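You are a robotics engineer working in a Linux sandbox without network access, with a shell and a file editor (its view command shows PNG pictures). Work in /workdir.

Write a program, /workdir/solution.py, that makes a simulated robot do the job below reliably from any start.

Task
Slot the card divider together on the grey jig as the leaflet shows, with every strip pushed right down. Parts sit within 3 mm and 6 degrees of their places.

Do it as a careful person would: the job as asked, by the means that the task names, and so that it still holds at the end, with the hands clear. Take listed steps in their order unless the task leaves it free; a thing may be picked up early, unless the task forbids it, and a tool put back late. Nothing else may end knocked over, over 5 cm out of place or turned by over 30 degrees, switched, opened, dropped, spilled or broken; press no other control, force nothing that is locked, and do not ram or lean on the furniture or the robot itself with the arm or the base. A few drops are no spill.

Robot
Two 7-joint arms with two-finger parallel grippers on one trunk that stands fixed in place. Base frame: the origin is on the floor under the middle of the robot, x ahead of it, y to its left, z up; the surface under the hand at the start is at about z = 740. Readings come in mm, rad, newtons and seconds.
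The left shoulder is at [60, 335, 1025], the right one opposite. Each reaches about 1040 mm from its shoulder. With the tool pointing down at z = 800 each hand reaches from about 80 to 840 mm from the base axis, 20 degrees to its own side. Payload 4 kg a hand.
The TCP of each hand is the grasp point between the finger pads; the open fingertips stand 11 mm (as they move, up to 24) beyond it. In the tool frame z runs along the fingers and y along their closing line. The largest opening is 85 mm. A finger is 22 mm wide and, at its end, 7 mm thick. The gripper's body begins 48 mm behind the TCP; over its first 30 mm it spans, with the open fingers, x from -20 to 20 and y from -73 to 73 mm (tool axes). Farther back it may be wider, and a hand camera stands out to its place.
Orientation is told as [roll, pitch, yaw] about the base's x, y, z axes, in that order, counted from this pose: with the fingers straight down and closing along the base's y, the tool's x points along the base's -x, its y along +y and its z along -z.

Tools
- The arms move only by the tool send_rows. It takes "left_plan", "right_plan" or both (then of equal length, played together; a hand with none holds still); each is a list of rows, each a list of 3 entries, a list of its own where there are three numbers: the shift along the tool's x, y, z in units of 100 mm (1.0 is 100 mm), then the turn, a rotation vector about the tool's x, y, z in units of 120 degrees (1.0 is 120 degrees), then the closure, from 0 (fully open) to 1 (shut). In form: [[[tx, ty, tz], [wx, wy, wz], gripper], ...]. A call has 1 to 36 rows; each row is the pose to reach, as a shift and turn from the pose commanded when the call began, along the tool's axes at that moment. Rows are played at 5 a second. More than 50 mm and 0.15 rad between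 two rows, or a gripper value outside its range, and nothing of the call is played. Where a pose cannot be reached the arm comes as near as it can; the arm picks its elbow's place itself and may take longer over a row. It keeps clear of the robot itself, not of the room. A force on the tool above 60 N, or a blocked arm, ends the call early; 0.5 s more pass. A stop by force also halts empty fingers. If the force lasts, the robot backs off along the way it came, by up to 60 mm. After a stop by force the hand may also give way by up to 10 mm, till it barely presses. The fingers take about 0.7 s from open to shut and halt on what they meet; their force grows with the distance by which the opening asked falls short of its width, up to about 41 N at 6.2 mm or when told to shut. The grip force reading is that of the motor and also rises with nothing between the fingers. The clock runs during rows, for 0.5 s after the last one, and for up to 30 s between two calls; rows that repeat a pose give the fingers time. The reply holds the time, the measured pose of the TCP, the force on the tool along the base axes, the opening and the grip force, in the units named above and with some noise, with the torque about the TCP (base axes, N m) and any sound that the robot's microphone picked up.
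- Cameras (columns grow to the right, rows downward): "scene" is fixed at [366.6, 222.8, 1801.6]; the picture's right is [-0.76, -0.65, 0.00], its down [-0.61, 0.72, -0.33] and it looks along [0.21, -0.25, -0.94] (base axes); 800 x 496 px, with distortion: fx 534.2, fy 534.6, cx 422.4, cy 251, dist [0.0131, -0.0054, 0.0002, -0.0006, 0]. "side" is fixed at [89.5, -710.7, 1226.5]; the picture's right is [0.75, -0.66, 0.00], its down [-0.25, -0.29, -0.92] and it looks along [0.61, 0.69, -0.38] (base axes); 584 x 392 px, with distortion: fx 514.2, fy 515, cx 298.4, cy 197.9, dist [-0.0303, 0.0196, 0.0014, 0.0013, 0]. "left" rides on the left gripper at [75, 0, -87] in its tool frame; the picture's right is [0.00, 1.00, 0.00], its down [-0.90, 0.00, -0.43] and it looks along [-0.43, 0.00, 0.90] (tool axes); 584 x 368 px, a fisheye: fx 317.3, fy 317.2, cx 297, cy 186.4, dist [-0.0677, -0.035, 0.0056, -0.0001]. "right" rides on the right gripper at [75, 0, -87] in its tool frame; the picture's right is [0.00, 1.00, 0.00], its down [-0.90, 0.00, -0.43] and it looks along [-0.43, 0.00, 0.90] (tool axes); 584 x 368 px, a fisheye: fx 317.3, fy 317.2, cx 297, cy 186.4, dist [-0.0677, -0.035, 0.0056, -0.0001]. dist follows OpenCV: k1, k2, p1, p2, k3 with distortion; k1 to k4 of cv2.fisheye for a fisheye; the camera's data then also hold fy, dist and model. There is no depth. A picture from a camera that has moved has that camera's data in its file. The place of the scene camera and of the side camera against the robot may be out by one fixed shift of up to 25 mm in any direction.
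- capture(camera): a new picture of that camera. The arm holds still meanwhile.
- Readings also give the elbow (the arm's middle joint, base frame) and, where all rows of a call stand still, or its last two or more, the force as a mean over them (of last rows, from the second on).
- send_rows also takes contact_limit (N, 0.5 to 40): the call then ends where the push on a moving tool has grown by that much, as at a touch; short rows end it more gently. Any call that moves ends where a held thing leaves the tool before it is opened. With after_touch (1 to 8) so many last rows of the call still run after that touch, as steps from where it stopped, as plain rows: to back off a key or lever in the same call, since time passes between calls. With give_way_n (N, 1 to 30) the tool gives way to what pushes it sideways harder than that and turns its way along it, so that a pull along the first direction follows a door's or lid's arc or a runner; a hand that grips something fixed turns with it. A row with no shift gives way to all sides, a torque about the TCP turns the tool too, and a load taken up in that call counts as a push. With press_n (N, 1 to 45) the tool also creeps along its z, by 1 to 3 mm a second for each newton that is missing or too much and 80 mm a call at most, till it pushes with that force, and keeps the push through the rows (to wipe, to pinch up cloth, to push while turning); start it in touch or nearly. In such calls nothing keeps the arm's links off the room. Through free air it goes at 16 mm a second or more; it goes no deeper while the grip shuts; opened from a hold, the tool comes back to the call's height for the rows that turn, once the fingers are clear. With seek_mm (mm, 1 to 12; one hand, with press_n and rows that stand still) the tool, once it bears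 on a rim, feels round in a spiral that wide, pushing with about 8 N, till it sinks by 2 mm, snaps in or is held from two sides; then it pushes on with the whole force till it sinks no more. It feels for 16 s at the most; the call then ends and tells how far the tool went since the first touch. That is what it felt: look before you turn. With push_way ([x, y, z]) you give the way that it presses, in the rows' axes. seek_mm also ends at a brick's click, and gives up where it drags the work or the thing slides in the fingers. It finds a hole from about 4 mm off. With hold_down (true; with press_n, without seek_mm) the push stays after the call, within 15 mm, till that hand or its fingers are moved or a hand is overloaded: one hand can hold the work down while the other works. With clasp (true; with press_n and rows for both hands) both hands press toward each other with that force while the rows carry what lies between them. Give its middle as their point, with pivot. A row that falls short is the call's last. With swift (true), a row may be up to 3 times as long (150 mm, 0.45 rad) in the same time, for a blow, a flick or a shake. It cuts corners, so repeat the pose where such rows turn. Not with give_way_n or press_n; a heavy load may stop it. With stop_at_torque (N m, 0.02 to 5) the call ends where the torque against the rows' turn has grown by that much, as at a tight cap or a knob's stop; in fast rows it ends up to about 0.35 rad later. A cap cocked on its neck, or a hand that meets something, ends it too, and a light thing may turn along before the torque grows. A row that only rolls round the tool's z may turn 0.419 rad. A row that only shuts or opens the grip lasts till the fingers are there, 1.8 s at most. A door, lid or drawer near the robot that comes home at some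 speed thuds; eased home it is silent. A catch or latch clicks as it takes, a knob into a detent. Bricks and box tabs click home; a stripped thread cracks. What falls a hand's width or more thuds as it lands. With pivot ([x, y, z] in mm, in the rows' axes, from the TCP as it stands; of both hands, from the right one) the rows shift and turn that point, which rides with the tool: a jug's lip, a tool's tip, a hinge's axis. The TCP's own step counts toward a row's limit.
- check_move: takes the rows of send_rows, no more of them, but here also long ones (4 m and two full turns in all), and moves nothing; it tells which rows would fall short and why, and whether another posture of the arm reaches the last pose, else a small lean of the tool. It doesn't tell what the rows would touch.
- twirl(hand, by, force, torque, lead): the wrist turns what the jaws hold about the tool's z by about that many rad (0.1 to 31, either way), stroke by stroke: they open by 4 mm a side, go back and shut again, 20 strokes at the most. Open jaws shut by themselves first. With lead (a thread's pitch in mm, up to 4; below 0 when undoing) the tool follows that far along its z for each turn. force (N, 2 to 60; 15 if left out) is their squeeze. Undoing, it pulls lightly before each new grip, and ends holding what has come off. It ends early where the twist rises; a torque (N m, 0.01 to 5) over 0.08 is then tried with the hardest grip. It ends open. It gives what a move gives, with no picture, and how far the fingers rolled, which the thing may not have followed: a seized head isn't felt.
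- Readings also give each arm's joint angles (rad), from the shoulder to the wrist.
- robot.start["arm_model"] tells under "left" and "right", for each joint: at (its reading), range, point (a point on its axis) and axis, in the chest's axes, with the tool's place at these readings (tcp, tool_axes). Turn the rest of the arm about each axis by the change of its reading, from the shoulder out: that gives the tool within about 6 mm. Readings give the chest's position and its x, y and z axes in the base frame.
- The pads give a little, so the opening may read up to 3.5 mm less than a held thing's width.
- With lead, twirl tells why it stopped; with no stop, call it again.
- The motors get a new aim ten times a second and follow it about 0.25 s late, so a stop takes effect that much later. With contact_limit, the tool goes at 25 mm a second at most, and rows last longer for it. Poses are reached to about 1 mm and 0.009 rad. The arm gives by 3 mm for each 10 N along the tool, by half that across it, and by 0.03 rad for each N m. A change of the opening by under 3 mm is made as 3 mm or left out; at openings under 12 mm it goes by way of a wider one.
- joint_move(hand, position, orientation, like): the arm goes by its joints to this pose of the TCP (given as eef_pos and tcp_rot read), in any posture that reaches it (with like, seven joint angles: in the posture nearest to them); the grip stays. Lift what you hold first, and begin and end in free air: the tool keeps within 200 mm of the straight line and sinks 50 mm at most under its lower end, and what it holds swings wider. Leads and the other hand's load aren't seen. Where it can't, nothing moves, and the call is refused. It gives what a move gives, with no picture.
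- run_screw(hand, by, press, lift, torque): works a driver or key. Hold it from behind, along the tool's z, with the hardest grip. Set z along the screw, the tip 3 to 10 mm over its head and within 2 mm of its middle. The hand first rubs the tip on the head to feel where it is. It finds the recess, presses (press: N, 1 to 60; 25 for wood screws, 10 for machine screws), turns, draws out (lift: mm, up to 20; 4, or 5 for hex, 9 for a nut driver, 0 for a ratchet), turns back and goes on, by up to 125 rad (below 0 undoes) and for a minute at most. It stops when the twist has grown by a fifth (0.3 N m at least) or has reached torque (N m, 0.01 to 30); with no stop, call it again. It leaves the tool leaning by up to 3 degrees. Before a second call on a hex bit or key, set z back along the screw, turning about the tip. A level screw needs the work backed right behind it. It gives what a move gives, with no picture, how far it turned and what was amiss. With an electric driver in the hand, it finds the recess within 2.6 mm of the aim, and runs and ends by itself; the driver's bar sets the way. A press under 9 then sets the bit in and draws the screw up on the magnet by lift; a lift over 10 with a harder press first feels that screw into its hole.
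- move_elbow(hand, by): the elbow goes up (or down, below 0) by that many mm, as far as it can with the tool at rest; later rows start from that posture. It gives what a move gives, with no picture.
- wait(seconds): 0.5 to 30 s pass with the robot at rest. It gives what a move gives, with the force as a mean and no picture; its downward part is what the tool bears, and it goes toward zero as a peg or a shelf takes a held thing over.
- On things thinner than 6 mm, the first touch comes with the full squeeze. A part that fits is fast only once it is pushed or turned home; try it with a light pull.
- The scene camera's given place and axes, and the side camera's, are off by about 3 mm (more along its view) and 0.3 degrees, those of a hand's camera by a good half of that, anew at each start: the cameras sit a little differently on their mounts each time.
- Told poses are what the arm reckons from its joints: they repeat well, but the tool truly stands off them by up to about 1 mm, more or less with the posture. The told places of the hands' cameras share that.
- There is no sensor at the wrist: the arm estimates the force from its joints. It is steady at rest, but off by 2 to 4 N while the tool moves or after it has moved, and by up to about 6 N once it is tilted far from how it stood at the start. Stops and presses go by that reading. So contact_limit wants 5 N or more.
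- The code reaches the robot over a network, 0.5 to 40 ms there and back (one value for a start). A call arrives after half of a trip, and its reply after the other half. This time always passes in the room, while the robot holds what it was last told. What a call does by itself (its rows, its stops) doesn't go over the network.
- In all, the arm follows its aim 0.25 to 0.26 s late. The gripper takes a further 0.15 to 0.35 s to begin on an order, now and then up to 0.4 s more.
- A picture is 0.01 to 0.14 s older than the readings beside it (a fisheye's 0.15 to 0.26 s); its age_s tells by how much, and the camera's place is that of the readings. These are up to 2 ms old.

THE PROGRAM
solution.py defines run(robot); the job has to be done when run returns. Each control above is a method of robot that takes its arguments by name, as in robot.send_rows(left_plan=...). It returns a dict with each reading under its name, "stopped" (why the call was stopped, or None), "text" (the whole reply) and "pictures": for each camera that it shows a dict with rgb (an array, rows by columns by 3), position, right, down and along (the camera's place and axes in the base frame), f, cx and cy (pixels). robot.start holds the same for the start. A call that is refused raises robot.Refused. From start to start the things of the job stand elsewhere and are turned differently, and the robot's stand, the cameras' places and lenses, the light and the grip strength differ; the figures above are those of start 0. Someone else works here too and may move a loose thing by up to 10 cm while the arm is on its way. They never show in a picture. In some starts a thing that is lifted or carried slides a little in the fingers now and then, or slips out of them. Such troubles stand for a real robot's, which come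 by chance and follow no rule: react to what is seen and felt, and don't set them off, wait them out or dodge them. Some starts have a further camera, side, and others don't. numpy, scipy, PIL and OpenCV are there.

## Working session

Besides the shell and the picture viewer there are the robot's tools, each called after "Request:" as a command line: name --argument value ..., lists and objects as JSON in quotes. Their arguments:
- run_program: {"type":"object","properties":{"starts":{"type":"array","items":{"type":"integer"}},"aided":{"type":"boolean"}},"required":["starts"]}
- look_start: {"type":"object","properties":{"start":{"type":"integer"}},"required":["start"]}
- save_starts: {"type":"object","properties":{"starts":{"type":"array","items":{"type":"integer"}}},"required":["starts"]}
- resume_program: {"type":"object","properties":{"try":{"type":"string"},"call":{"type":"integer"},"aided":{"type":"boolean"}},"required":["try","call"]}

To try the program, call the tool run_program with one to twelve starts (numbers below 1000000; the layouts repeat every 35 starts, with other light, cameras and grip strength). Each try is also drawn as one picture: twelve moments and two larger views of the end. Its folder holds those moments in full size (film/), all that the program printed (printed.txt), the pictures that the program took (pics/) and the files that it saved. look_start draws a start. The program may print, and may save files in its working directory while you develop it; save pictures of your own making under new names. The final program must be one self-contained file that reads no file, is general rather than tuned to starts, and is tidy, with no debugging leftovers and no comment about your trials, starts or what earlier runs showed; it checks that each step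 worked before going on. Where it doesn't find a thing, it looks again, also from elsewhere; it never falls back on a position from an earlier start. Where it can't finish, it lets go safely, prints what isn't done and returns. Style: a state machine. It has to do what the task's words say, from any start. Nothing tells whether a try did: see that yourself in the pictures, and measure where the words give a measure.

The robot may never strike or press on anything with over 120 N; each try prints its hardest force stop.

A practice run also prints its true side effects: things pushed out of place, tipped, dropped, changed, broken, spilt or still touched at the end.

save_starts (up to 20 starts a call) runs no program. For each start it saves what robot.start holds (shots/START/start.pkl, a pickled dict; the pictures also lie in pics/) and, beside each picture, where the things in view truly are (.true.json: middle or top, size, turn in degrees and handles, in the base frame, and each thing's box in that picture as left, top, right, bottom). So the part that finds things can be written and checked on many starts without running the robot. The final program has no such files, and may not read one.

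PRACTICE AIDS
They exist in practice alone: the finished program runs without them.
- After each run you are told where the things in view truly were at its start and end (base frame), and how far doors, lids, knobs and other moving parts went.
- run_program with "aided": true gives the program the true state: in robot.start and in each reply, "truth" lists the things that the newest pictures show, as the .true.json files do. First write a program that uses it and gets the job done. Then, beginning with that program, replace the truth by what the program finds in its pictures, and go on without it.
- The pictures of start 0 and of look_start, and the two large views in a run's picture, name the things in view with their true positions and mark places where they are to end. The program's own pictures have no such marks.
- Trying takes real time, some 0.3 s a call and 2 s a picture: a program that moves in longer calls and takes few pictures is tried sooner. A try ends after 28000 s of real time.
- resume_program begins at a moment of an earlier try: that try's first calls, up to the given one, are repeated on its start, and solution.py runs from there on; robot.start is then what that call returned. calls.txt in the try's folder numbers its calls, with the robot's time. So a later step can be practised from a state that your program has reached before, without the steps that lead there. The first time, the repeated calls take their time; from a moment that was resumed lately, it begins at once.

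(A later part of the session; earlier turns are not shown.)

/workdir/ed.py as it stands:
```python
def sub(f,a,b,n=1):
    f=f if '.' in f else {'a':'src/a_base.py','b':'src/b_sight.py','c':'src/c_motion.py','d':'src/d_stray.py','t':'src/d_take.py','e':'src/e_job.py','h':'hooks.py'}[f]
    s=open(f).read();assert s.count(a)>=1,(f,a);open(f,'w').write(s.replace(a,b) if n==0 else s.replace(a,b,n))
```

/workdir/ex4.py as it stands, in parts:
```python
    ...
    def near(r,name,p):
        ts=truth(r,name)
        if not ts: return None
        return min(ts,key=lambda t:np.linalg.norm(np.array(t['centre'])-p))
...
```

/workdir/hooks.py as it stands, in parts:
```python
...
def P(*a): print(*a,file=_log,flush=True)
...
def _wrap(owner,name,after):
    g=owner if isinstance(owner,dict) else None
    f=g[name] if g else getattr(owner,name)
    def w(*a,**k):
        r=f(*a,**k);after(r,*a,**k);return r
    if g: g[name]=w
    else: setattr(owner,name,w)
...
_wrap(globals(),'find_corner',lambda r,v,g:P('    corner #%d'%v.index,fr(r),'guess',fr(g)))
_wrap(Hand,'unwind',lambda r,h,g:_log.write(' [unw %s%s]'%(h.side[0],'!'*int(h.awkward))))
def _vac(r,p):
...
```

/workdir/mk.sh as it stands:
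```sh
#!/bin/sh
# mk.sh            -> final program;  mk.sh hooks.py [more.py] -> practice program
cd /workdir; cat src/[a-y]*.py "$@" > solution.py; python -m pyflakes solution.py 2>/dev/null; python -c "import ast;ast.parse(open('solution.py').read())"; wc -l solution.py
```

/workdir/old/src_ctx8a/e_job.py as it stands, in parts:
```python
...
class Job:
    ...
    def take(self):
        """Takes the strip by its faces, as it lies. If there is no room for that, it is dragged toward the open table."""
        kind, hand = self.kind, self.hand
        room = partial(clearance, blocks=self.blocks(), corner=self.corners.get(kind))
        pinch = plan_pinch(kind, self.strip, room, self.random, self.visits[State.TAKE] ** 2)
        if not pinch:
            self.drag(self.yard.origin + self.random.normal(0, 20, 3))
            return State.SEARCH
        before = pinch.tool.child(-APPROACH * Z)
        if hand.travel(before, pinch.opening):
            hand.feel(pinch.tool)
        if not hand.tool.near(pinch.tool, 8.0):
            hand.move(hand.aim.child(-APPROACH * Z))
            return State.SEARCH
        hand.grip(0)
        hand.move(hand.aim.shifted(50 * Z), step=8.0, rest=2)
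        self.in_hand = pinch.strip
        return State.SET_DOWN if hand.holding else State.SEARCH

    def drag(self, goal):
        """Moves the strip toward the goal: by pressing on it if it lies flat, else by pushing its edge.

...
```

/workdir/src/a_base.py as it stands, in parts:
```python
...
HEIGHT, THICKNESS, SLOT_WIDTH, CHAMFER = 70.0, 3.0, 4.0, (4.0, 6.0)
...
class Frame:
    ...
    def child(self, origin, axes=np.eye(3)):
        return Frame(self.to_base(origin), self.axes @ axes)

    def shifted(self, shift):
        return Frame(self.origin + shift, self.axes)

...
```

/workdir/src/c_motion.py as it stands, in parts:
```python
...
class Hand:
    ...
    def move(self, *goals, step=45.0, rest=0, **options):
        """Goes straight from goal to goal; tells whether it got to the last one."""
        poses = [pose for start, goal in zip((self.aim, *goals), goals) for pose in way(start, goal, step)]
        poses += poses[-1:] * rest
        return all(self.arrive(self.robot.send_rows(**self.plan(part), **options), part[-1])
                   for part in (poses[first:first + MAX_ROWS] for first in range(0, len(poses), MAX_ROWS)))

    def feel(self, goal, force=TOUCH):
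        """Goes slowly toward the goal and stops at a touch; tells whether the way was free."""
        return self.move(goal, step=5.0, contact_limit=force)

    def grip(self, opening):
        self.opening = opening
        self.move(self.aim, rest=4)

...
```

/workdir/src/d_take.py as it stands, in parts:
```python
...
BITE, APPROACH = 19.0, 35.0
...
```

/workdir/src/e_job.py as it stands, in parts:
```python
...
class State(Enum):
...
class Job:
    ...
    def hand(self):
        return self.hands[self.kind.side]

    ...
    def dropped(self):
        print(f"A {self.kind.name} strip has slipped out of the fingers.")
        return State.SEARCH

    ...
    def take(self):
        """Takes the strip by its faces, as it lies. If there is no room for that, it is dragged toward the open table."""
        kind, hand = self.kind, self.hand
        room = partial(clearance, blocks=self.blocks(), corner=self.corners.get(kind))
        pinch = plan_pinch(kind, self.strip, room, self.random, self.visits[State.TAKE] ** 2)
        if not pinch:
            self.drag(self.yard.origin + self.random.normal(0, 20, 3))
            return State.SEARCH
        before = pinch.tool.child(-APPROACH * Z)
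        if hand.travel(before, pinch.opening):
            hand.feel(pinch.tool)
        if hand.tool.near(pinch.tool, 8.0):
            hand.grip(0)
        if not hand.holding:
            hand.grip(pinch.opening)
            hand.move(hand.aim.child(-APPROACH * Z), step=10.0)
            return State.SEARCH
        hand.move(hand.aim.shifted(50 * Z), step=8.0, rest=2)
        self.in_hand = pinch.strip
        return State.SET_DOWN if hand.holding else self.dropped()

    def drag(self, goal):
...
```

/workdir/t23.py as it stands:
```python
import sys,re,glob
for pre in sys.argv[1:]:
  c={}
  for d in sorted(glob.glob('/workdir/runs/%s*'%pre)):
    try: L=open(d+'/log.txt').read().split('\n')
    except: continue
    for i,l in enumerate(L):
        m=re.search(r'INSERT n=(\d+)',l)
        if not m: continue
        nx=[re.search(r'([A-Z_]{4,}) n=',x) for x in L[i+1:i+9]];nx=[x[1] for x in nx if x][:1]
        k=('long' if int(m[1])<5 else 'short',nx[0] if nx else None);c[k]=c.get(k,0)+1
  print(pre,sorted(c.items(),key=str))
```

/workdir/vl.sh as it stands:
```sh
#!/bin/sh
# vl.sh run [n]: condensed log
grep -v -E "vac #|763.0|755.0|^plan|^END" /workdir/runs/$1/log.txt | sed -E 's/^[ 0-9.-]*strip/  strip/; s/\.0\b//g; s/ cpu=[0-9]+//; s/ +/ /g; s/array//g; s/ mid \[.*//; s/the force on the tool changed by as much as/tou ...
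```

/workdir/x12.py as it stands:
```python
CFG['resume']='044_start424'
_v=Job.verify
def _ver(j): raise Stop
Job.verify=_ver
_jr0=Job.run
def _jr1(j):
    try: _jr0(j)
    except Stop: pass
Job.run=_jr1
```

Request:
run_program --starts '[427,428,429,430,431,432,433,434,435,436]' --aided true

```text
start 427: the program ran to its end; ended at 1552 s after 708 calls; force stops 0; side effects: none; picture: runs/047_start427/film.png
truly, at the start (base frame, mm): divider jig middle [678.0, -34.0, 763.0], turned -90.0 degrees; long divider strip middle [612.0, 300.0, 781.0], turned -99.0 degrees; long divider strip middle [650.0, 294.0, 781.0], turned -99.0 degrees; long divider strip middle [687.0, 288.0, 781.0], turned -99.0 degrees; long divider strip middle [725.0, 282.0, 781.0], turned -99.0 degrees; long divider strip middle [762.0, 275.0, 781.0], turned -99.0 degrees; short divider strip middle [583.0, -325.0, 781.0], turned -90.0 degrees; short divider strip middle [621.0, -325.0, 781.0], turned -90.0 degrees; short divider strip middle [659.0, -325.0, 781.0], turned -90.0 degrees; short divider strip middle [697.0, -325.0, 781.0], turned -90.0 degrees; short divider strip middle [735.0, -325.0, 781.0], turned -90.0 degrees; short divider strip middle [773.0, -325.0, 781.0], turned -90.0 degrees; short strip stand middle [678.0, -325.0, 755.0], turned -90.0 degrees
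truly, at the end (base frame, mm): divider jig middle [677.0, -33.0, 763.0], turned -89.0 degrees; long divider strip middle [753.0, -32.0, 795.0], turned -89.0 degrees; long divider strip middle [715.0, -33.0, 795.0], turned -89.0 degrees; long divider strip middle [677.0, -33.0, 795.0], turned -89.0 degrees; long divider strip middle [639.0, -34.0, 795.0], turned -89.0 degrees; long divider strip middle [601.0, -34.0, 795.0], turned -89.0 degrees; short divider strip middle [676.0, 62.0, 795.0], turned -179.0 degrees; short divider strip middle [678.0, -129.0, 795.0], turned 1.0 degrees; short divider strip middle [355.0, -547.0, 741.0], turned -3.0 degrees; short divider strip middle [697.0, -324.0, 781.0], turned -90.0 degrees; short divider strip middle [735.0, -325.0, 781.0], turned -90.0 degrees; short divider strip middle [773.0, -325.0, 781.0], turned -90.0 degrees; short strip stand middle [678.0, -324.0, 755.0], turned -90.0 degrees; long strip stand middle [685.0, 287.0, 755.0], turned -99.0 degrees
A long strip has slipped out of the fingers.
A long strip has slipped out of the fingers.
A long strip has slipped out of the fingers.
A short strip has slipped out of the fingers.
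A short strip has slipped out of the fingers.
The step SLIDE_OUT cannot be done: it keeps failing.
Not done: 4 strips are not in their places.

start 428: the program ran to its end; ended at 1105 s after 485 calls; force stops 0; side effects: none; picture: runs/047_start428/film.png
truly, at the start (base frame, mm): divider jig middle [678.0, -134.0, 763.0], turned -90.0 degrees; long divider strip middle [600.0, 186.0, 781.0], turned -92.0 degrees; long divider strip middle [638.0, 184.0, 781.0], turned -92.0 degrees; long divider strip middle [676.0, 183.0, 781.0], turned -92.0 degrees; long divider strip middle [714.0, 181.0, 781.0], turned -92.0 degrees; long divider strip middle [751.0, 179.0, 781.0], turned -92.0 degrees; short divider strip middle [583.0, -425.0, 781.0], turned -90.0 degrees; short divider strip middle [621.0, -425.0, 781.0], turned -90.0 degrees; short divider strip middle [659.0, -425.0, 781.0], turned -90.0 degrees; short divider strip middle [697.0, -425.0, 781.0], turned -90.0 degrees; short divider strip middle [735.0, -425.0, 781.0], turned -90.0 degrees; short divider strip middle [773.0, -425.0, 781.0], turned -90.0 degrees; long strip stand middle [676.0, 183.0, 755.0], turned -92.0 degrees; short strip stand middle [678.0, -425.0, 755.0], turned -90.0 degrees; divider leaflet middle [903.0, -74.0, 873.0], turned -88.0 degrees
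truly, at the end (base frame, mm): divider jig middle [682.0, -134.0, 763.0], turned -90.0 degrees; long divider strip middle [758.0, -135.0, 795.0], turned -90.0 degrees; long divider strip middle [720.0, -135.0, 795.0], turned -90.0 degrees; long divider strip middle [356.0, 432.0, 741.0], turned -178.0 degrees; long divider strip middle [714.0, 181.0, 781.0], turned -92.0 degrees; long divider strip middle [752.0, 180.0, 781.0], turned -92.0 degrees; short divider strip middle [583.0, -425.0, 781.0], turned -90.0 degrees; short divider strip middle [621.0, -425.0, 781.0], turned -90.0 degrees; short divider strip middle [659.0, -425.0, 781.0], turned -90.0 degrees; short divider strip middle [697.0, -425.0, 781.0], turned -90.0 degrees; short divider strip middle [735.0, -425.0, 781.0], turned -90.0 degrees; short divider strip middle [773.0, -425.0, 781.0], turned -90.0 degrees; short strip stand middle [678.0, -425.0, 755.0], turned -90.0 degrees
A long strip has slipped out of the fingers.
A long strip has slipped out of the fingers.
The step SLIDE_OUT cannot be done: it keeps failing.
Not done: 9 strips are not in their places.

start 429: the program ran to its end; ended at 983 s after 429 calls; force stops 0; side effects: none; picture: runs/047_start429/film.png
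truly, at the start (base frame, mm): divider jig middle [628.0, -84.0, 763.0], turned -90.0 degrees; long divider strip middle [548.0, 228.0, 781.0], turned -95.0 degrees; long divider strip middle [586.0, 225.0, 781.0], turned -95.0 degrees; long divider strip middle [624.0, 221.0, 781.0], turned -95.0 degrees; long divider strip middle [662.0, 218.0, 781.0], turned -95.0 degrees; long divider strip middle [700.0, 215.0, 781.0], turned -95.0 degrees; short divider strip middle [533.0, -375.0, 781.0], turned -90.0 degrees; short divider strip middle [571.0, -375.0, 781.0], turned -90.0 degrees; short divider strip middle [609.0, -375.0, 781.0], turned -90.0 degrees; short divider strip middle [647.0, -375.0, 781.0], turned -90.0 degrees; short divider strip middle [685.0, -375.0, 781.0], turned -90.0 degrees; short divider strip middle [723.0, -375.0, 781.0], turned -90.0 degrees; short strip stand middle [628.0, -375.0, 755.0], turned -90.0 degrees; long strip stand middle [624.0, 221.0, 755.0], turned -95.0 degrees
truly, at the end (base frame, mm): divider jig middle [629.0, -85.0, 763.0], turned -90.0 degrees; long divider strip middle [705.0, -86.0, 795.0], turned -90.0 degrees; long divider strip middle [315.0, 488.0, 741.0], turned 179.0 degrees; long divider strip middle [622.0, 222.0, 781.0], turned -95.0 degrees; long divider strip middle [660.0, 218.0, 781.0], turned -95.0 degrees; long divider strip middle [698.0, 215.0, 781.0], turned -95.0 degrees; short divider strip middle [533.0, -375.0, 781.0], turned -90.0 degrees; short divider strip middle [571.0, -375.0, 781.0], turned -90.0 degrees; short divider strip middle [609.0, -375.0, 781.0], turned -90.0 degrees; short divider strip middle [647.0, -375.0, 781.0], turned -90.0 degrees; short divider strip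 middle [685.0, -375.0, 781.0], turned -90.0 degrees; short divider strip middle [723.0, -375.0, 781.0], turned -90.0 degrees; short strip stand middle [628.0, -375.0, 755.0], turned -90.0 degrees; long strip stand middle [622.0, 222.0, 755.0], turned -95.0 degrees
A long strip has slipped out of the fingers.
The step SLIDE_OUT cannot be done: it keeps failing.
Not done: 10 strips are not in their places.

start 430: the program ran to its end; ended at 1566 s after 707 calls; force stops 0; side effects: none; picture: runs/047_start430/film.png
truly, at the start (base frame, mm): divider jig middle [728.0, -134.0, 763.0], turned -90.0 degrees; long divider strip middle [646.0, 195.0, 781.0], turned -94.0 degrees; long divider strip middle [684.0, 193.0, 781.0], turned -94.0 degrees; long divider strip middle [721.0, 190.0, 781.0], turned -94.0 degrees; long divider strip middle [759.0, 187.0, 781.0], turned -94.0 degrees; long divider strip middle [797.0, 184.0, 781.0], turned -94.0 degrees; short divider strip middle [633.0, -425.0, 781.0], turned -90.0 degrees; short divider strip middle [671.0, -425.0, 781.0], turned -90.0 degrees; short divider strip middle [709.0, -425.0, 781.0], turned -90.0 degrees; short divider strip middle [747.0, -425.0, 781.0], turned -90.0 degrees; short divider strip middle [785.0, -425.0, 781.0], turned -90.0 degrees; short divider strip middle [823.0, -425.0, 781.0], turned -90.0 degrees; short strip stand middle [728.0, -425.0, 755.0], turned -90.0 degrees; long strip stand middle [721.0, 190.0, 755.0], turned -94.0 degrees
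truly, at the end (base frame, mm): divider jig middle [730.0, -133.0, 763.0], turned -90.0 degrees; long divider strip middle [806.0, -133.0, 795.0], turned -90.0 degrees; long divider strip middle [768.0, -133.0, 795.0], turned -90.0 degrees; long divider strip middle [730.0, -133.0, 795.0], turned -90.0 degrees; long divider strip middle [692.0, -133.0, 795.0], turned -90.0 degrees; long divider strip middle [654.0, -134.0, 795.0], turned -90.0 degrees; short divider strip middle [410.0, -653.0, 741.0], turned -7.0 degrees; short divider strip middle [671.0, -424.0, 781.0], turned -90.0 degrees; short divider strip middle [709.0, -423.0, 781.0], turned -90.0 degrees; short divider strip middle [747.0, -423.0, 781.0], turned -90.0 degrees; short divider strip middle [785.0, -423.0, 781.0], turned -90.0 degrees; short divider strip middle [823.0, -423.0, 781.0], turned -90.0 degrees; short strip stand middle [728.0, -423.0, 755.0], turned -90.0 degrees
A long strip has slipped out of the fingers.
A long strip has slipped out of the fingers.
A long strip has slipped out of the fingers.
A short strip has slipped out of the fingers.
The step SEARCH cannot be done: it keeps failing.
Not done: 6 strips are not in their places.

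start 431: the program ran to its end; ended at 1448 s after 678 calls; force stops 0; side effects: none; picture: runs/047_start431/film.png
truly, at the start (base frame, mm): divider jig middle [728.0, -84.0, 763.0], turned -90.0 degrees; long divider strip middle [654.0, 234.0, 781.0], turned -90.0 degrees; long divider strip middle [692.0, 234.0, 781.0], turned -90.0 degrees; long divider strip middle [730.0, 234.0, 781.0], turned -90.0 degrees; long divider strip middle [768.0, 234.0, 781.0], turned -90.0 degrees; long divider strip middle [806.0, 234.0, 781.0], turned -90.0 degrees; short divider strip middle [633.0, -375.0, 781.0], turned -90.0 degrees; short divider strip middle [671.0, -375.0, 781.0], turned -90.0 degrees; short divider strip middle [709.0, -375.0, 781.0], turned -90.0 degrees; short divider strip middle [747.0, -375.0, 781.0], turned -90.0 degrees; short divider strip middle [785.0, -375.0, 781.0], turned -90.0 degrees; short divider strip middle [823.0, -375.0, 781.0], turned -90.0 degrees; short strip stand middle [728.0, -375.0, 755.0], turned -90.0 degrees
truly, at the end (base frame, mm): divider jig middle [729.0, -83.0, 763.0], turned -90.0 degrees; long divider strip middle [805.0, -82.0, 795.0], turned -90.0 degrees; long divider strip middle [768.0, -83.0, 795.0], turned -90.0 degrees; long divider strip middle [730.0, -83.0, 795.0], turned -90.0 degrees; long divider strip middle [692.0, -84.0, 795.0], turned -90.0 degrees; long divider strip middle [654.0, -84.0, 795.0], turned -90.0 degrees; short divider strip middle [729.0, 12.0, 795.0], turned -179.0 degrees; short divider strip middle [730.0, -179.0, 795.0], turned -179.0 degrees; short divider strip middle [576.0, -338.0, 746.0], turned -114.0 degrees; short divider strip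 middle [746.0, -380.0, 781.0], turned -90.0 degrees; short divider strip middle [784.0, -380.0, 781.0], turned -90.0 degrees; short divider strip middle [822.0, -380.0, 781.0], turned -90.0 degrees; short strip stand middle [727.0, -380.0, 755.0], turned -90.0 degrees
A long strip has slipped out of the fingers.
A long strip has slipped out of the fingers.
A long strip has slipped out of the fingers.
A short strip has slipped out of the fingers.
The step SEARCH cannot be done: it keeps failing.
Not done: 4 strips are not in their places.

start 432: the program ran to its end; ended at 1591 s after 699 calls; force stops 0; side effects: none; picture: runs/047_start432/film.png
truly, at the start (base frame, mm): divider jig middle [628.0, -34.0, 763.0], turned -90.0 degrees; long divider strip middle [543.0, 276.0, 781.0], turned -88.0 degrees; long divider strip middle [581.0, 278.0, 781.0], turned -88.0 degrees; long divider strip middle [619.0, 279.0, 781.0], turned -88.0 degrees; long divider strip middle [657.0, 281.0, 781.0], turned -88.0 degrees; long divider strip middle [695.0, 282.0, 781.0], turned -88.0 degrees; short divider strip middle [533.0, -325.0, 781.0], turned -90.0 degrees; short divider strip middle [571.0, -325.0, 781.0], turned -90.0 degrees; short divider strip middle [609.0, -325.0, 781.0], turned -90.0 degrees; short divider strip middle [647.0, -325.0, 781.0], turned -90.0 degrees; short divider strip middle [685.0, -325.0, 781.0], turned -90.0 degrees; short divider strip middle [723.0, -325.0, 781.0], turned -90.0 degrees; long strip stand middle [619.0, 279.0, 755.0], turned -88.0 degrees; short strip stand middle [628.0, -325.0, 755.0], turned -90.0 degrees
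truly, at the end (base frame, mm): divider jig middle [629.0, -35.0, 763.0], turned -90.0 degrees; long divider strip middle [705.0, -34.0, 795.0], turned -90.0 degrees; long divider strip middle [666.0, -34.0, 795.0], turned -90.0 degrees; long divider strip middle [629.0, -35.0, 795.0], turned -90.0 degrees; long divider strip middle [591.0, -35.0, 795.0], turned -90.0 degrees; long divider strip middle [553.0, -36.0, 795.0], turned -90.0 degrees; short divider strip middle [628.0, 61.0, 795.0], turned -179.0 degrees; short divider strip middle [309.0, -541.0, 741.0], turned 0.0 degrees; short divider strip middle [611.0, -333.0, 781.0], turned -88.0 degrees; short divider strip middle [649.0, -330.0, 781.0], turned -88.0 degrees; short divider strip middle [687.0, -329.0, 781.0], turned -88.0 degrees; short divider strip middle [725.0, -328.0, 781.0], turned -88.0 degrees; short strip stand middle [630.0, -330.0, 755.0], turned -88.0 degrees; long strip stand middle [615.0, 279.0, 755.0], turned -87.0 degrees
A long strip has slipped out of the fingers.
A long strip has slipped out of the fingers.
A long strip has slipped out of the fingers.
A short strip has slipped out of the fingers.
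The step SLIDE_OUT cannot be done: it keeps failing.
Not done: 5 strips are not in their places.

start 433: the program ran to its end; ended at 1137 s after 510 calls; force stops 0; side effects: none; picture: runs/047_start433/film.png
truly, at the start (base frame, mm): divider jig middle [728.0, -134.0, 763.0], turned -90.0 degrees; long divider strip middle [657.0, 189.0, 781.0], turned -89.0 degrees; long divider strip middle [695.0, 189.0, 781.0], turned -89.0 degrees; long divider strip middle [733.0, 189.0, 781.0], turned -89.0 degrees; long divider strip middle [771.0, 190.0, 781.0], turned -89.0 degrees; long divider strip middle [809.0, 190.0, 781.0], turned -89.0 degrees; short divider strip middle [633.0, -425.0, 781.0], turned -90.0 degrees; short divider strip middle [671.0, -425.0, 781.0], turned -90.0 degrees; short divider strip middle [709.0, -425.0, 781.0], turned -90.0 degrees; short divider strip middle [747.0, -425.0, 781.0], turned -90.0 degrees; short divider strip middle [785.0, -425.0, 781.0], turned -90.0 degrees; short divider strip middle [823.0, -425.0, 781.0], turned -90.0 degrees; long strip stand middle [733.0, 189.0, 755.0], turned -89.0 degrees; short strip stand middle [728.0, -425.0, 755.0], turned -90.0 degrees
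truly, at the end (base frame, mm): divider jig middle [729.0, -133.0, 763.0], turned -90.0 degrees; long divider strip middle [805.0, -134.0, 795.0], turned -90.0 degrees; long divider strip middle [767.0, -133.0, 795.0], turned -90.0 degrees; long divider strip middle [403.0, 429.0, 741.0], turned 3.0 degrees; long divider strip middle [770.0, 190.0, 781.0], turned -89.0 degrees; long divider strip middle [808.0, 190.0, 781.0], turned -89.0 degrees; short divider strip middle [633.0, -425.0, 781.0], turned -90.0 degrees; short divider strip middle [671.0, -425.0, 781.0], turned -90.0 degrees; short divider strip middle [709.0, -425.0, 781.0], turned -90.0 degrees; short divider strip middle [747.0, -425.0, 781.0], turned -90.0 degrees; short divider strip middle [785.0, -425.0, 781.0], turned -90.0 degrees; short divider strip middle [823.0, -425.0, 781.0], turned -90.0 degrees; short strip stand middle [728.0, -425.0, 755.0], turned -90.0 degrees
A long strip has slipped out of the fingers.
A long strip has slipped out of the fingers.
The step SLIDE_OUT cannot be done: it keeps failing.
Not done: 9 strips are not in their places.

start 434: the program ran to its end; ended at 1136 s after 507 calls; force stops 0; side effects: none; picture: runs/047_start434/film.png
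truly, at the start (base frame, mm): divider jig middle [628.0, -134.0, 763.0], turned -90.0 degrees; long divider strip middle [541.0, 207.0, 781.0], turned -89.0 degrees; long divider strip middle [579.0, 208.0, 781.0], turned -89.0 degrees; long divider strip middle [617.0, 208.0, 781.0], turned -89.0 degrees; long divider strip middle [655.0, 209.0, 781.0], turned -89.0 degrees; long divider strip middle [693.0, 210.0, 781.0], turned -89.0 degrees; short divider strip middle [533.0, -425.0, 781.0], turned -90.0 degrees; short divider strip middle [571.0, -425.0, 781.0], turned -90.0 degrees; short divider strip middle [609.0, -425.0, 781.0], turned -90.0 degrees; short divider strip middle [647.0, -425.0, 781.0], turned -90.0 degrees; short divider strip middle [685.0, -425.0, 781.0], turned -90.0 degrees; short divider strip middle [723.0, -425.0, 781.0], turned -90.0 degrees; short strip stand middle [628.0, -425.0, 755.0], turned -90.0 degrees; long strip stand middle [617.0, 208.0, 755.0], turned -89.0 degrees
truly, at the end (base frame, mm): divider jig middle [629.0, -133.0, 763.0], turned -90.0 degrees; long divider strip middle [705.0, -134.0, 795.0], turned -90.0 degrees; long divider strip middle [667.0, -134.0, 795.0], turned -90.0 degrees; long divider strip middle [303.0, 429.0, 741.0], turned 1.0 degrees; long divider strip middle [650.0, 210.0, 781.0], turned -88.0 degrees; long divider strip middle [688.0, 211.0, 781.0], turned -88.0 degrees; short divider strip middle [533.0, -425.0, 781.0], turned -90.0 degrees; short divider strip middle [571.0, -425.0, 781.0], turned -90.0 degrees; short divider strip middle [609.0, -425.0, 781.0], turned -90.0 degrees; short divider strip middle [647.0, -425.0, 781.0], turned -90.0 degrees; short divider strip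 middle [685.0, -425.0, 781.0], turned -90.0 degrees; short divider strip middle [723.0, -425.0, 781.0], turned -90.0 degrees; short strip stand middle [628.0, -425.0, 755.0], turned -90.0 degrees; long strip stand middle [612.0, 209.0, 755.0], turned -88.0 degrees
A long strip has slipped out of the fingers.
A long strip has slipped out of the fingers.
The step SLIDE_OUT cannot be done: it keeps failing.
Not done: 9 strips are not in their places.

start 435: the program ran to its end; ended at 1512 s after 686 calls; force stops 0; side effects: none; picture: runs/047_start435/film.png
truly, at the start (base frame, mm): divider jig middle [678.0, -134.0, 763.0], turned -90.0 degrees; long divider strip middle [591.0, 175.0, 781.0], turned -79.0 degrees; long divider strip middle [629.0, 182.0, 781.0], turned -79.0 degrees; long divider strip middle [666.0, 189.0, 781.0], turned -79.0 degrees; long divider strip middle [703.0, 196.0, 781.0], turned -79.0 degrees; long divider strip middle [741.0, 203.0, 781.0], turned -79.0 degrees; short divider strip middle [583.0, -425.0, 781.0], turned -90.0 degrees; short divider strip middle [621.0, -425.0, 781.0], turned -90.0 degrees; short divider strip middle [659.0, -425.0, 781.0], turned -90.0 degrees; short divider strip middle [697.0, -425.0, 781.0], turned -90.0 degrees; short divider strip middle [735.0, -425.0, 781.0], turned -90.0 degrees; short divider strip middle [773.0, -425.0, 781.0], turned -90.0 degrees; short strip stand middle [678.0, -425.0, 755.0], turned -90.0 degrees; long strip stand middle [666.0, 189.0, 755.0], turned -79.0 degrees
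truly, at the end (base frame, mm): divider jig middle [679.0, -136.0, 763.0], turned -89.0 degrees; long divider strip middle [755.0, -134.0, 795.0], turned -89.0 degrees; long divider strip middle [717.0, -135.0, 795.0], turned -89.0 degrees; long divider strip middle [679.0, -136.0, 795.0], turned -89.0 degrees; long divider strip middle [641.0, -137.0, 795.0], turned -89.0 degrees; long divider strip middle [602.0, -137.0, 795.0], turned -89.0 degrees; short divider strip middle [677.0, -40.0, 795.0], turned -179.0 degrees; short divider strip middle [361.0, -645.0, 741.0], turned -9.0 degrees; short divider strip middle [659.0, -425.0, 781.0], turned -90.0 degrees; short divider strip middle [697.0, -426.0, 781.0], turned -90.0 degrees; short divider strip middle [735.0, -426.0, 781.0], turned -90.0 degrees; short divider strip middle [773.0, -426.0, 781.0], turned -90.0 degrees; short strip stand middle [678.0, -426.0, 755.0], turned -90.0 degrees; long strip stand middle [657.0, 187.0, 755.0], turned -80.0 degrees
A long strip has slipped out of the fingers.
A long strip has slipped out of the fingers.
A long strip has slipped out of the fingers.
A short strip has slipped out of the fingers.
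The step SLIDE_OUT cannot be done: it keeps failing.
Not done: 5 strips are not in their places.

start 436: the program ran to its end; ended at 1183 s after 528 calls; force stops 0; side effects: none; picture: runs/047_start436/film.png
truly, at the start (base frame, mm): divider jig middle [678.0, -84.0, 763.0], turned -90.0 degrees; long divider strip middle [597.0, 255.0, 781.0], turned -86.0 degrees; long divider strip middle [635.0, 257.0, 781.0], turned -86.0 degrees; long divider strip middle [673.0, 260.0, 781.0], turned -86.0 degrees; long divider strip middle [711.0, 262.0, 781.0], turned -86.0 degrees; long divider strip middle [749.0, 265.0, 781.0], turned -86.0 degrees; short divider strip middle [583.0, -375.0, 781.0], turned -90.0 degrees; short divider strip middle [621.0, -375.0, 781.0], turned -90.0 degrees; short divider strip middle [659.0, -375.0, 781.0], turned -90.0 degrees; short divider strip middle [697.0, -375.0, 781.0], turned -90.0 degrees; short divider strip middle [735.0, -375.0, 781.0], turned -90.0 degrees; short divider strip middle [773.0, -375.0, 781.0], turned -90.0 degrees; short strip stand middle [678.0, -375.0, 755.0], turned -90.0 degrees; long strip stand middle [673.0, 260.0, 755.0], turned -86.0 degrees
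truly, at the end (base frame, mm): divider jig middle [676.0, -84.0, 763.0], turned -90.0 degrees; long divider strip middle [752.0, -84.0, 795.0], turned -90.0 degrees; long divider strip middle [714.0, -84.0, 795.0], turned -90.0 degrees; long divider strip middle [676.0, -84.0, 795.0], turned -90.0 degrees; long divider strip middle [354.0, 472.0, 741.0], turned 179.0 degrees; long divider strip middle [740.0, 264.0, 781.0], turned -86.0 degrees; short divider strip middle [583.0, -375.0, 781.0], turned -90.0 degrees; short divider strip middle [621.0, -375.0, 781.0], turned -90.0 degrees; short divider strip middle [659.0, -375.0, 781.0], turned -90.0 degrees; short divider strip middle [697.0, -375.0, 781.0], turned -90.0 degrees; short divider strip middle [735.0, -375.0, 781.0], turned -90.0 degrees; short divider strip middle [773.0, -375.0, 781.0], turned -90.0 degrees; short strip stand middle [678.0, -375.0, 755.0], turned -90.0 degrees; long strip stand middle [664.0, 260.0, 755.0], turned -86.0 degrees
A long strip has slipped out of the fingers.
A long strip has slipped out of the fingers.
The step SLIDE_OUT cannot be done: it keeps failing.
Not done: 8 strips are not in their places.
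```

```bash
cd /workdir && python sq.py 047 | grep -v -E "^ +[0-9]+ (sCJ)?npc!?(\(drop [0-9.]+\))?S\[[^]E]*\](TDnpciPv|npciPv|Pv|(T>S\[[^]E]*\])?[o=]+TDnpciPv)$|nB+$"; python t23.py 047
```

```text
047_start427 END todo 4 t 1552.2
   6 npc(drop 0.86)S[.42 z85 u0]TDDnpciPv
   7 npc(drop 0.21)S[.93 z2 u90]o=ooo=o=oTS[.04 z2 u90]oTS[.04 z1 u90]oTS[.04 z1 u90]oTS[.04 z2 u90]oTS[.03 z2 u90]oTS[.03 z2 u90]oTS[.03 z1 u90]oTS[.04 z2 u90]oTS[.03 z1 u89]oTS[.03 z1 u90]GIVEUPBBBB
047_start428 END todo 9 t 1104.7
   2 npc(drop 0.29)S[.76 z3 u90]o=ooo=o=oTS[.70 z3 u91]oTS[.69 z2 u90]oTS[.70 z2 u90]oTS[.69 z2 u90]oTS[.70 z2 u90]oTS[.69 z2 u91]oTS[.69 z2 u90]oTS[.70 z2 u90]oTS[.70 z3 u90]oTS[.71 z3 u90]GIVEUPBBB
047_start429 END todo 10 t 983.1
   1 npc(drop 0.24)S[.99 z2 u90]o=ooo=o=oTS[.91 z2 u89]oTS~[.92 z2 u90]oTS[.90 z3 u90]oTS~[.92 z2 u90]oTS[.91 z3 u90]oTS~[.93 z2 u90]oTS[.92 z3 u91]oTS~[.93 z2 u90]oTS[.93 z2 u91]oTS~[.93 z2 u90]GIVEUPBB
047_start430 END todo 6 t 1566.1
   5 npc(drop 0.49)S[.25 z59 u91]T>S[.63 z55 u90]T>S[.69 z52 u90]T>S[.77 z47 u90]T>S[.92 z27 u84]TS[.88 z26 u84]TS[.92 z25 u84]TS[.92 z24 u85]TS[.83 z12 u75]T>S[.99 z12 u87]T=S[.81 z1 u90]ooo=o=oTS[.79 z1 u90]oTS[.79 z1 u90]oTS[.79 z2 u90]o=oTS[.79 z1 u90]oTGIVEUPBBBB
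047_start431 END todo 4 t 1448.0
   7 npc(drop 0.52)S[.40 z54 u91]T>S[.86 z50 u90]T>S[.91 z28 u80]TS[.79 z28 u80]TS[.79 z27 u79]TS[.73 z26 u78]TS[.64 z27 u68]TS[.63 z19 u71]TS[.65 z20 u71]TS[.63 z20 u71]TS[.63 z20 u72]TS[.63 z18 u72]TS[.65 z18 u75]TS[.57 z21 u68]TS[.77 z13 u89]T>GIVEUPBBBB
047_start432 END todo 5 t 1590.8
   6 npc(drop 0.75)S[.60 z6 u91]T>S[.53 z7 u92]T>S[.57 z8 u91]T=S[.60 z2 u91]oo=o~ooo=o=oTS[.62 z2 u91]oTS[.53 z2 u91]oTS[.47 z3 u91]oTS[.53 z2 u91]oTS[.47 z3 u91]oTS[.45 z4 u90]oTS[.54 z3 u92]oTS[.47 z4 u91]GIVEUPBBB
047_start433 END todo 9 t 1137.1
   2 npc(drop 0.54)S[.74 z25 u89]TS[.93 z25 u91]TS[.78 z2 u90]o=ooo=oTS[.83 z3 u90]oTS[.83 z2 u90]oTS[.83 z3 u91]oTS[.82 z3 u90]oTS[.81 z2 u90]oTS[.81 z3 u91]o=oTS[.83 z2 u91]oTS[.82 z2 u90]oTS[.82 z2 u90]oTS[.83 z2 u91]GIVEUPBBB
047_start434 END todo 9 t 1136.1
   2 npc(drop 0.33)S[.67 z5 u86]T>S[.70 z3 u88]o=ooo=oTS[.90 z3 u90]oTS[.90 z3 u91]oTS[.90 z3 u90]oTS[.75 z2 u90]o=oTS[.89 z3 u91]oTS[.89 z3 u91]oTS~[.90 z2 u91]oTS[.90 z3 u91]oTS~[.90 z3 u90]oTS[.90 z3 u90]GIVEUPBB
047_start435 END todo 5 t 1511.7
   0 sCJnpc(drop 0.11)S[.77 z56 u40]T>S[.71 z41 u0]npciPv
   6 npc(drop 0.54)S[.88 z12 u88]T>S[.78 z2 u91]T>S[.75 z2 u92]o=ooo=o=oTS[.66 z2 u91]oTS[.68 z2 u91]oTS[.68 z2 u91]oTS[.70 z1 u90]oTS[.71 z2 u90]oTS[.74 z1 u90]oTS[.74 z2 u91]oTS[.75 z2 u91]o>oTS[.67 z2 u91]GIVEUPBBB
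047_start436 END todo 8 t 1183.2
   0 sCJnJnJnpciPv
   3 npc(drop 0.43)S[.74 z2 u90]ooo=o=oTS[.72 z1 u91]oTS[.73 z2 u91]oTS[.73 z2 u90]oTS[.73 z2 u90]oTS[.73 z2 u91]oTS[.74 z1 u90]oTS[.74 z2 u90]oTS[.72 z2 u90]oTS[.74 z2 u91]oTS[.74 z2 u90]oTS[.73 z2 u91]GIVEUPBB
047 [(('long', 'PRESS'), 33), (('short', 'PRESS'), 6)]
```

```bash
cd /workdir; awk '/TAKE n=1/,/SLIDE_OUT n=1/' runs/047_start429/log.txt | head -5 | cut -c1-170; grep -m1 "TAKE n=1" runs/047_start429/log.txt; awk '/TAKE n=7/,/GIVE/' runs/047_start431/log.txt | grep -E "pinch|stop" | sed 's/array//g; s/  */ /g' | cut -c1-120 | head -8; grep "TAKE n=7" runs/047_start431/log.txt | head -3;  grep "TAKE n=2" runs/047_start433/log.txt | head -3
```

```text
TAKE n=1 t=291 cpu=35
    pinch (array([  5., -76.,  39.]), 'op 24', 'tilt', array([-70.,   2.,   0.]), 'head 178')
SEARCH n=1 t=307 cpu=39
 [unw l]    locate #31 (621.3 220.6 740.0 | -5.26) 0.75 true [622.0, 222.0, 755.0] yaw -5.0 tilt 0 z [740.0, 770.0]
    locate #32 (467.1 -83.6 740.8 | -0.07) 0.64 true [467.0, -84.0, 763.0] yaw 0.0 tilt 0 z [740.0, 786.0]
TAKE n=1 t=291 cpu=35
 pinch None
 pinch None
 pinch (([ 10., -21., 29.]), 'op 40', 'tilt', ([-20., -20., 0.]), 'head 208')
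 pinch (([ 10., -10., 29.]), 'op 40', 'tilt', ([-16., -27., 0.]), 'head 219')
 pinch (([ 10., -30., 29.]), 'op 40', 'tilt', ([-22., -17., 0.]), 'head 202')
 pinch (([10., 2., 29.]), 'op 40', 'tilt', ([-12., -31., 0.]), 'head 227')
 pinch (([ 7., -66., 36.]), 'op 28', 'tilt', ([-38., -2., 0.]), 'head 191')
 pinch (([ 10., -19., 29.]), 'op 40', 'tilt', ([-16., -14., 0.]), 'head 215')
TAKE n=7 t=658 cpu=58
TAKE n=7 t=710 cpu=73
TAKE n=7 t=773 cpu=86
TAKE n=2 t=280 cpu=23
TAKE n=2 t=328 cpu=32
TAKE n=2 t=461 cpu=53
```

```bash
cd /workdir && python - <<'E'
from ed import sub
sub('e','''        if hand.tool.near(pinch.tool, 8.0):
            hand.grip(0)
        if not hand.holding:
            hand.grip(pinch.opening)
            hand.move(hand.aim.child(-APPROACH * Z), step=10.0)
            return State.SEARCH
        hand.move(hand.aim.shifted(50 * Z), step=8.0, rest=2)
        self.in_hand = pinch.strip
        return State.SET_DOWN if hand.holding else self.dropped()
''','''        if not hand.tool.near(pinch.tool, 8.0):
            hand.move(hand.aim.child(-APPROACH * Z))
            return State.SEARCH
        hand.grip(0)
        hand.move(hand.aim.shifted(50 * Z), step=8.0, rest=2)
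        if hand.width > 1.5 * THICKNESS and not hand.holding:
            hand.feel(pinch.tool)  # More than one strip has come along.
        self.in_hand = pinch.strip
        return State.SET_DOWN if hand.holding else State.SEARCH
''')
sub('h',"_wrap(Hand,'unwind'","_wrap(Hand,'grip',lambda r,h,o:P('    shut w',h.width) if o==0 and _G['state']=='take' else 0)\n_wrap(Hand,'unwind'")
E
sed -i "s/044_start424/047_start429/" x12.py; ./mk.sh hooks.py x12.py; grep -E " 29[01]\." runs/047_start429/calls.txt
```

```text
1594 solution.py
127 291.0 s send_rows
128 291.0 s capture
```

Request:
resume_program --try "047_start429" --call 128 --aided true

```text
start 429: the program ran to its end; ended at 384 s after 38 calls; force stops 0; side effects: dv long2 is still touched; picture: runs/048_start429/film.png
truly, at the start (base frame, mm): divider jig middle [628.0, -84.0, 763.0], turned -90.0 degrees; long divider strip middle [548.0, 228.0, 781.0], turned -95.0 degrees; long divider strip middle [586.0, 225.0, 781.0], turned -95.0 degrees; long divider strip middle [624.0, 221.0, 781.0], turned -95.0 degrees; long divider strip middle [662.0, 218.0, 781.0], turned -95.0 degrees; long divider strip middle [700.0, 215.0, 781.0], turned -95.0 degrees; short divider strip middle [533.0, -375.0, 781.0], turned -90.0 degrees; short divider strip middle [571.0, -375.0, 781.0], turned -90.0 degrees; short divider strip middle [609.0, -375.0, 781.0], turned -90.0 degrees; short divider strip middle [647.0, -375.0, 781.0], turned -90.0 degrees; short divider strip middle [685.0, -375.0, 781.0], turned -90.0 degrees; short divider strip middle [723.0, -375.0, 781.0], turned -90.0 degrees; short strip stand middle [628.0, -375.0, 755.0], turned -90.0 degrees; long strip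 stand middle [624.0, 221.0, 755.0], turned -95.0 degrees
truly, at the end (base frame, mm): divider jig middle [467.0, -84.0, 763.0], turned -90.0 degrees; long divider strip middle [543.0, -83.0, 795.0], turned -90.0 degrees; long divider strip middle [506.0, -83.0, 795.0], turned -90.0 degrees; long divider strip middle [622.0, 222.0, 781.0], turned -95.0 degrees; long divider strip middle [660.0, 218.0, 781.0], turned -95.0 degrees; long divider strip middle [697.0, 215.0, 781.0], turned -95.0 degrees; short divider strip middle [533.0, -375.0, 781.0], turned -90.0 degrees; short divider strip middle [571.0, -375.0, 781.0], turned -90.0 degrees; short divider strip middle [609.0, -375.0, 781.0], turned -90.0 degrees; short divider strip middle [647.0, -375.0, 781.0], turned -90.0 degrees; short divider strip middle [685.0, -375.0, 781.0], turned -90.0 degrees; short divider strip middle [723.0, -375.0, 781.0], turned -90.0 degrees; short strip stand middle [628.0, -375.0, 755.0], turned -90.0 degrees; long strip stand middle [622.0, 222.0, 755.0], turned -95.0 degrees; divider leaflet middle [862.0, -71.0, 873.0], turned -89.0 degrees
```

```bash
cd /workdir && ./vl.sh 048_start429 20; awk '/TAKE n=7/,/GIVE/' runs/047_start431/log.txt | grep -E "strip #|drag" | sed -E 's/^[ 0-9.-]*strip/strip/; s/ +/ /g; s/ mid.*//' | cut -c1-140 | head -5;  awk '/DROP 5/,/SLIDE/' runs/047_start430/log.txt | grep -E "strip #|drag|stop" | sed -E 's/^[ 0-9.-]*strip/strip/; s/ +/ /g; s/ mid.*//' | cut -c1-140 | head -12
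```

```text
TAKE n=1 t=291
 pinch (([ 5., -76., 39.]), 'op 24', 'tilt', ([-70., 2., 0.]), 'head 178')
 shut w 8.8
SET_DOWN n=1 t=305
 lowered dz -2.1
NEXT_STRIP n=1 t=329
 slide -1.9 0.76 (545.1 226.4 781 | -5.09) true [546, 228, 781] yaw -5 tilt 0 z [746, 816]
PICK n=1 t=336
 [unw l]CARRY n=1 t=352
 hold #2 m 1.00 sink -0.4 tilt 0.1 (504.1 -82.8 849.6 | -0.10) true [505, -82, 850] yaw 0 tilt 0 z [814, 885]
INSERT n=1 t=355
 lowered dz 0.3
 hold #3 m 1.00 sink -0.2 tilt 0.1 (504.7 -84.1 795.1 | 0.01) true [505, -83, 795] yaw 0 tilt 0 z [760, 830]
PRESS n=1 t=376
VERIFY n=1 t=384
 drag [-17. 117. 10.] [-121. -128. 0.] push
strip #82-86 1.86 [ 495.3 -274.5 789.7] yaw -45.2 pitch 27.1 up 89.8 | true [496.0, -275.0, 789.0] yaw -45 tilt 90 z [740.0, 838.0]
 drag [-15. 119. -20.] [-117. -94. 0.] push
 [unw r] strip #89-93 1.91 [ 480.1 -291.2 768.2] yaw -44.8 pitch 11.2 up 79.9 | true [481.0, -291.0, 768.0] yaw -45 tilt 79 z [739.0, 797.0]
strip #96-100 1.79 [ 483.7 -295.6 767.8] yaw -48.5 pitch 11.1 up 79.7 | true [485.0, -295.0, 767.0] yaw -49 tilt 78 z [739.0, 795.0]
strip #70-74 1.25 [ 445.1 -302.1 799.1] yaw -34.0 pitch 34.0 up 91.0 | true [444.0, -301.0, 799.0] yaw -35 tilt 90 z [740.0, 859.0]
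 drag [-17. 116. 23.] [ -52. -150. 0.] push
 [unw r] strip #77-81 1.63 [ 439.6 -312.7 795. ] yaw -33.7 pitch 31.9 up 89.9 | true [439.0, -311.0, 795.0] yaw -34 tilt 90 z [740.0, 851.0]
 drag [-17. 116. 41.] [ -38. -141. 0.] push
strip #84-88 1.69 [ 434. -326.7 791.6] yaw -32.3 pitch 29.0 up 90.3 | true [433.0, -325.0, 791.0] yaw -32 tilt 90 z [740.0, 842.0]
 drag [-16. 117. 31.] [ -41. -112. 0.] push
 [unw r] strip #91-95 1.77 [ 426.4 -340.5 786.7] yaw -30.6 pitch 26.6 up 89.9 | true [426.0, -339.0, 787.0] yaw -31 tilt 90 z [740.0, 835.0]
 drag [-12. 120. 30.] [ -57. -159. 0.] push
 [unw r] strip #98-102 1.92 [ 421.6 -353.8 767.2] yaw -30.4 pitch 12.0 up 84.5 | true [420.0, -352.0, 767.0] yaw -30 tilt 83 z [739.0, 796.0
strip #105-109 1.88 [ 427.7 -358.3 765.9] yaw -33.9 pitch 11.3 up 84.3 | true [426.0, -357.0, 766.0] yaw -34 tilt 82 z [739.0, 794.0]
 [unw r] strip #112-116 1.92 [ 434.7 -362.2 765.3] yaw -39.2 pitch 10.9 up 83.9 | true [433.0, -361.0, 766.0] yaw -39 tilt 81 z [739.0, 792.
strip #119-123 1.92 [ 440.9 -367.9 764.1] yaw -44.1 pitch 10.5 up 84.9 | true [440.0, -367.0, 765.0] yaw -44 tilt 83 z [739.0, 790.0]
```

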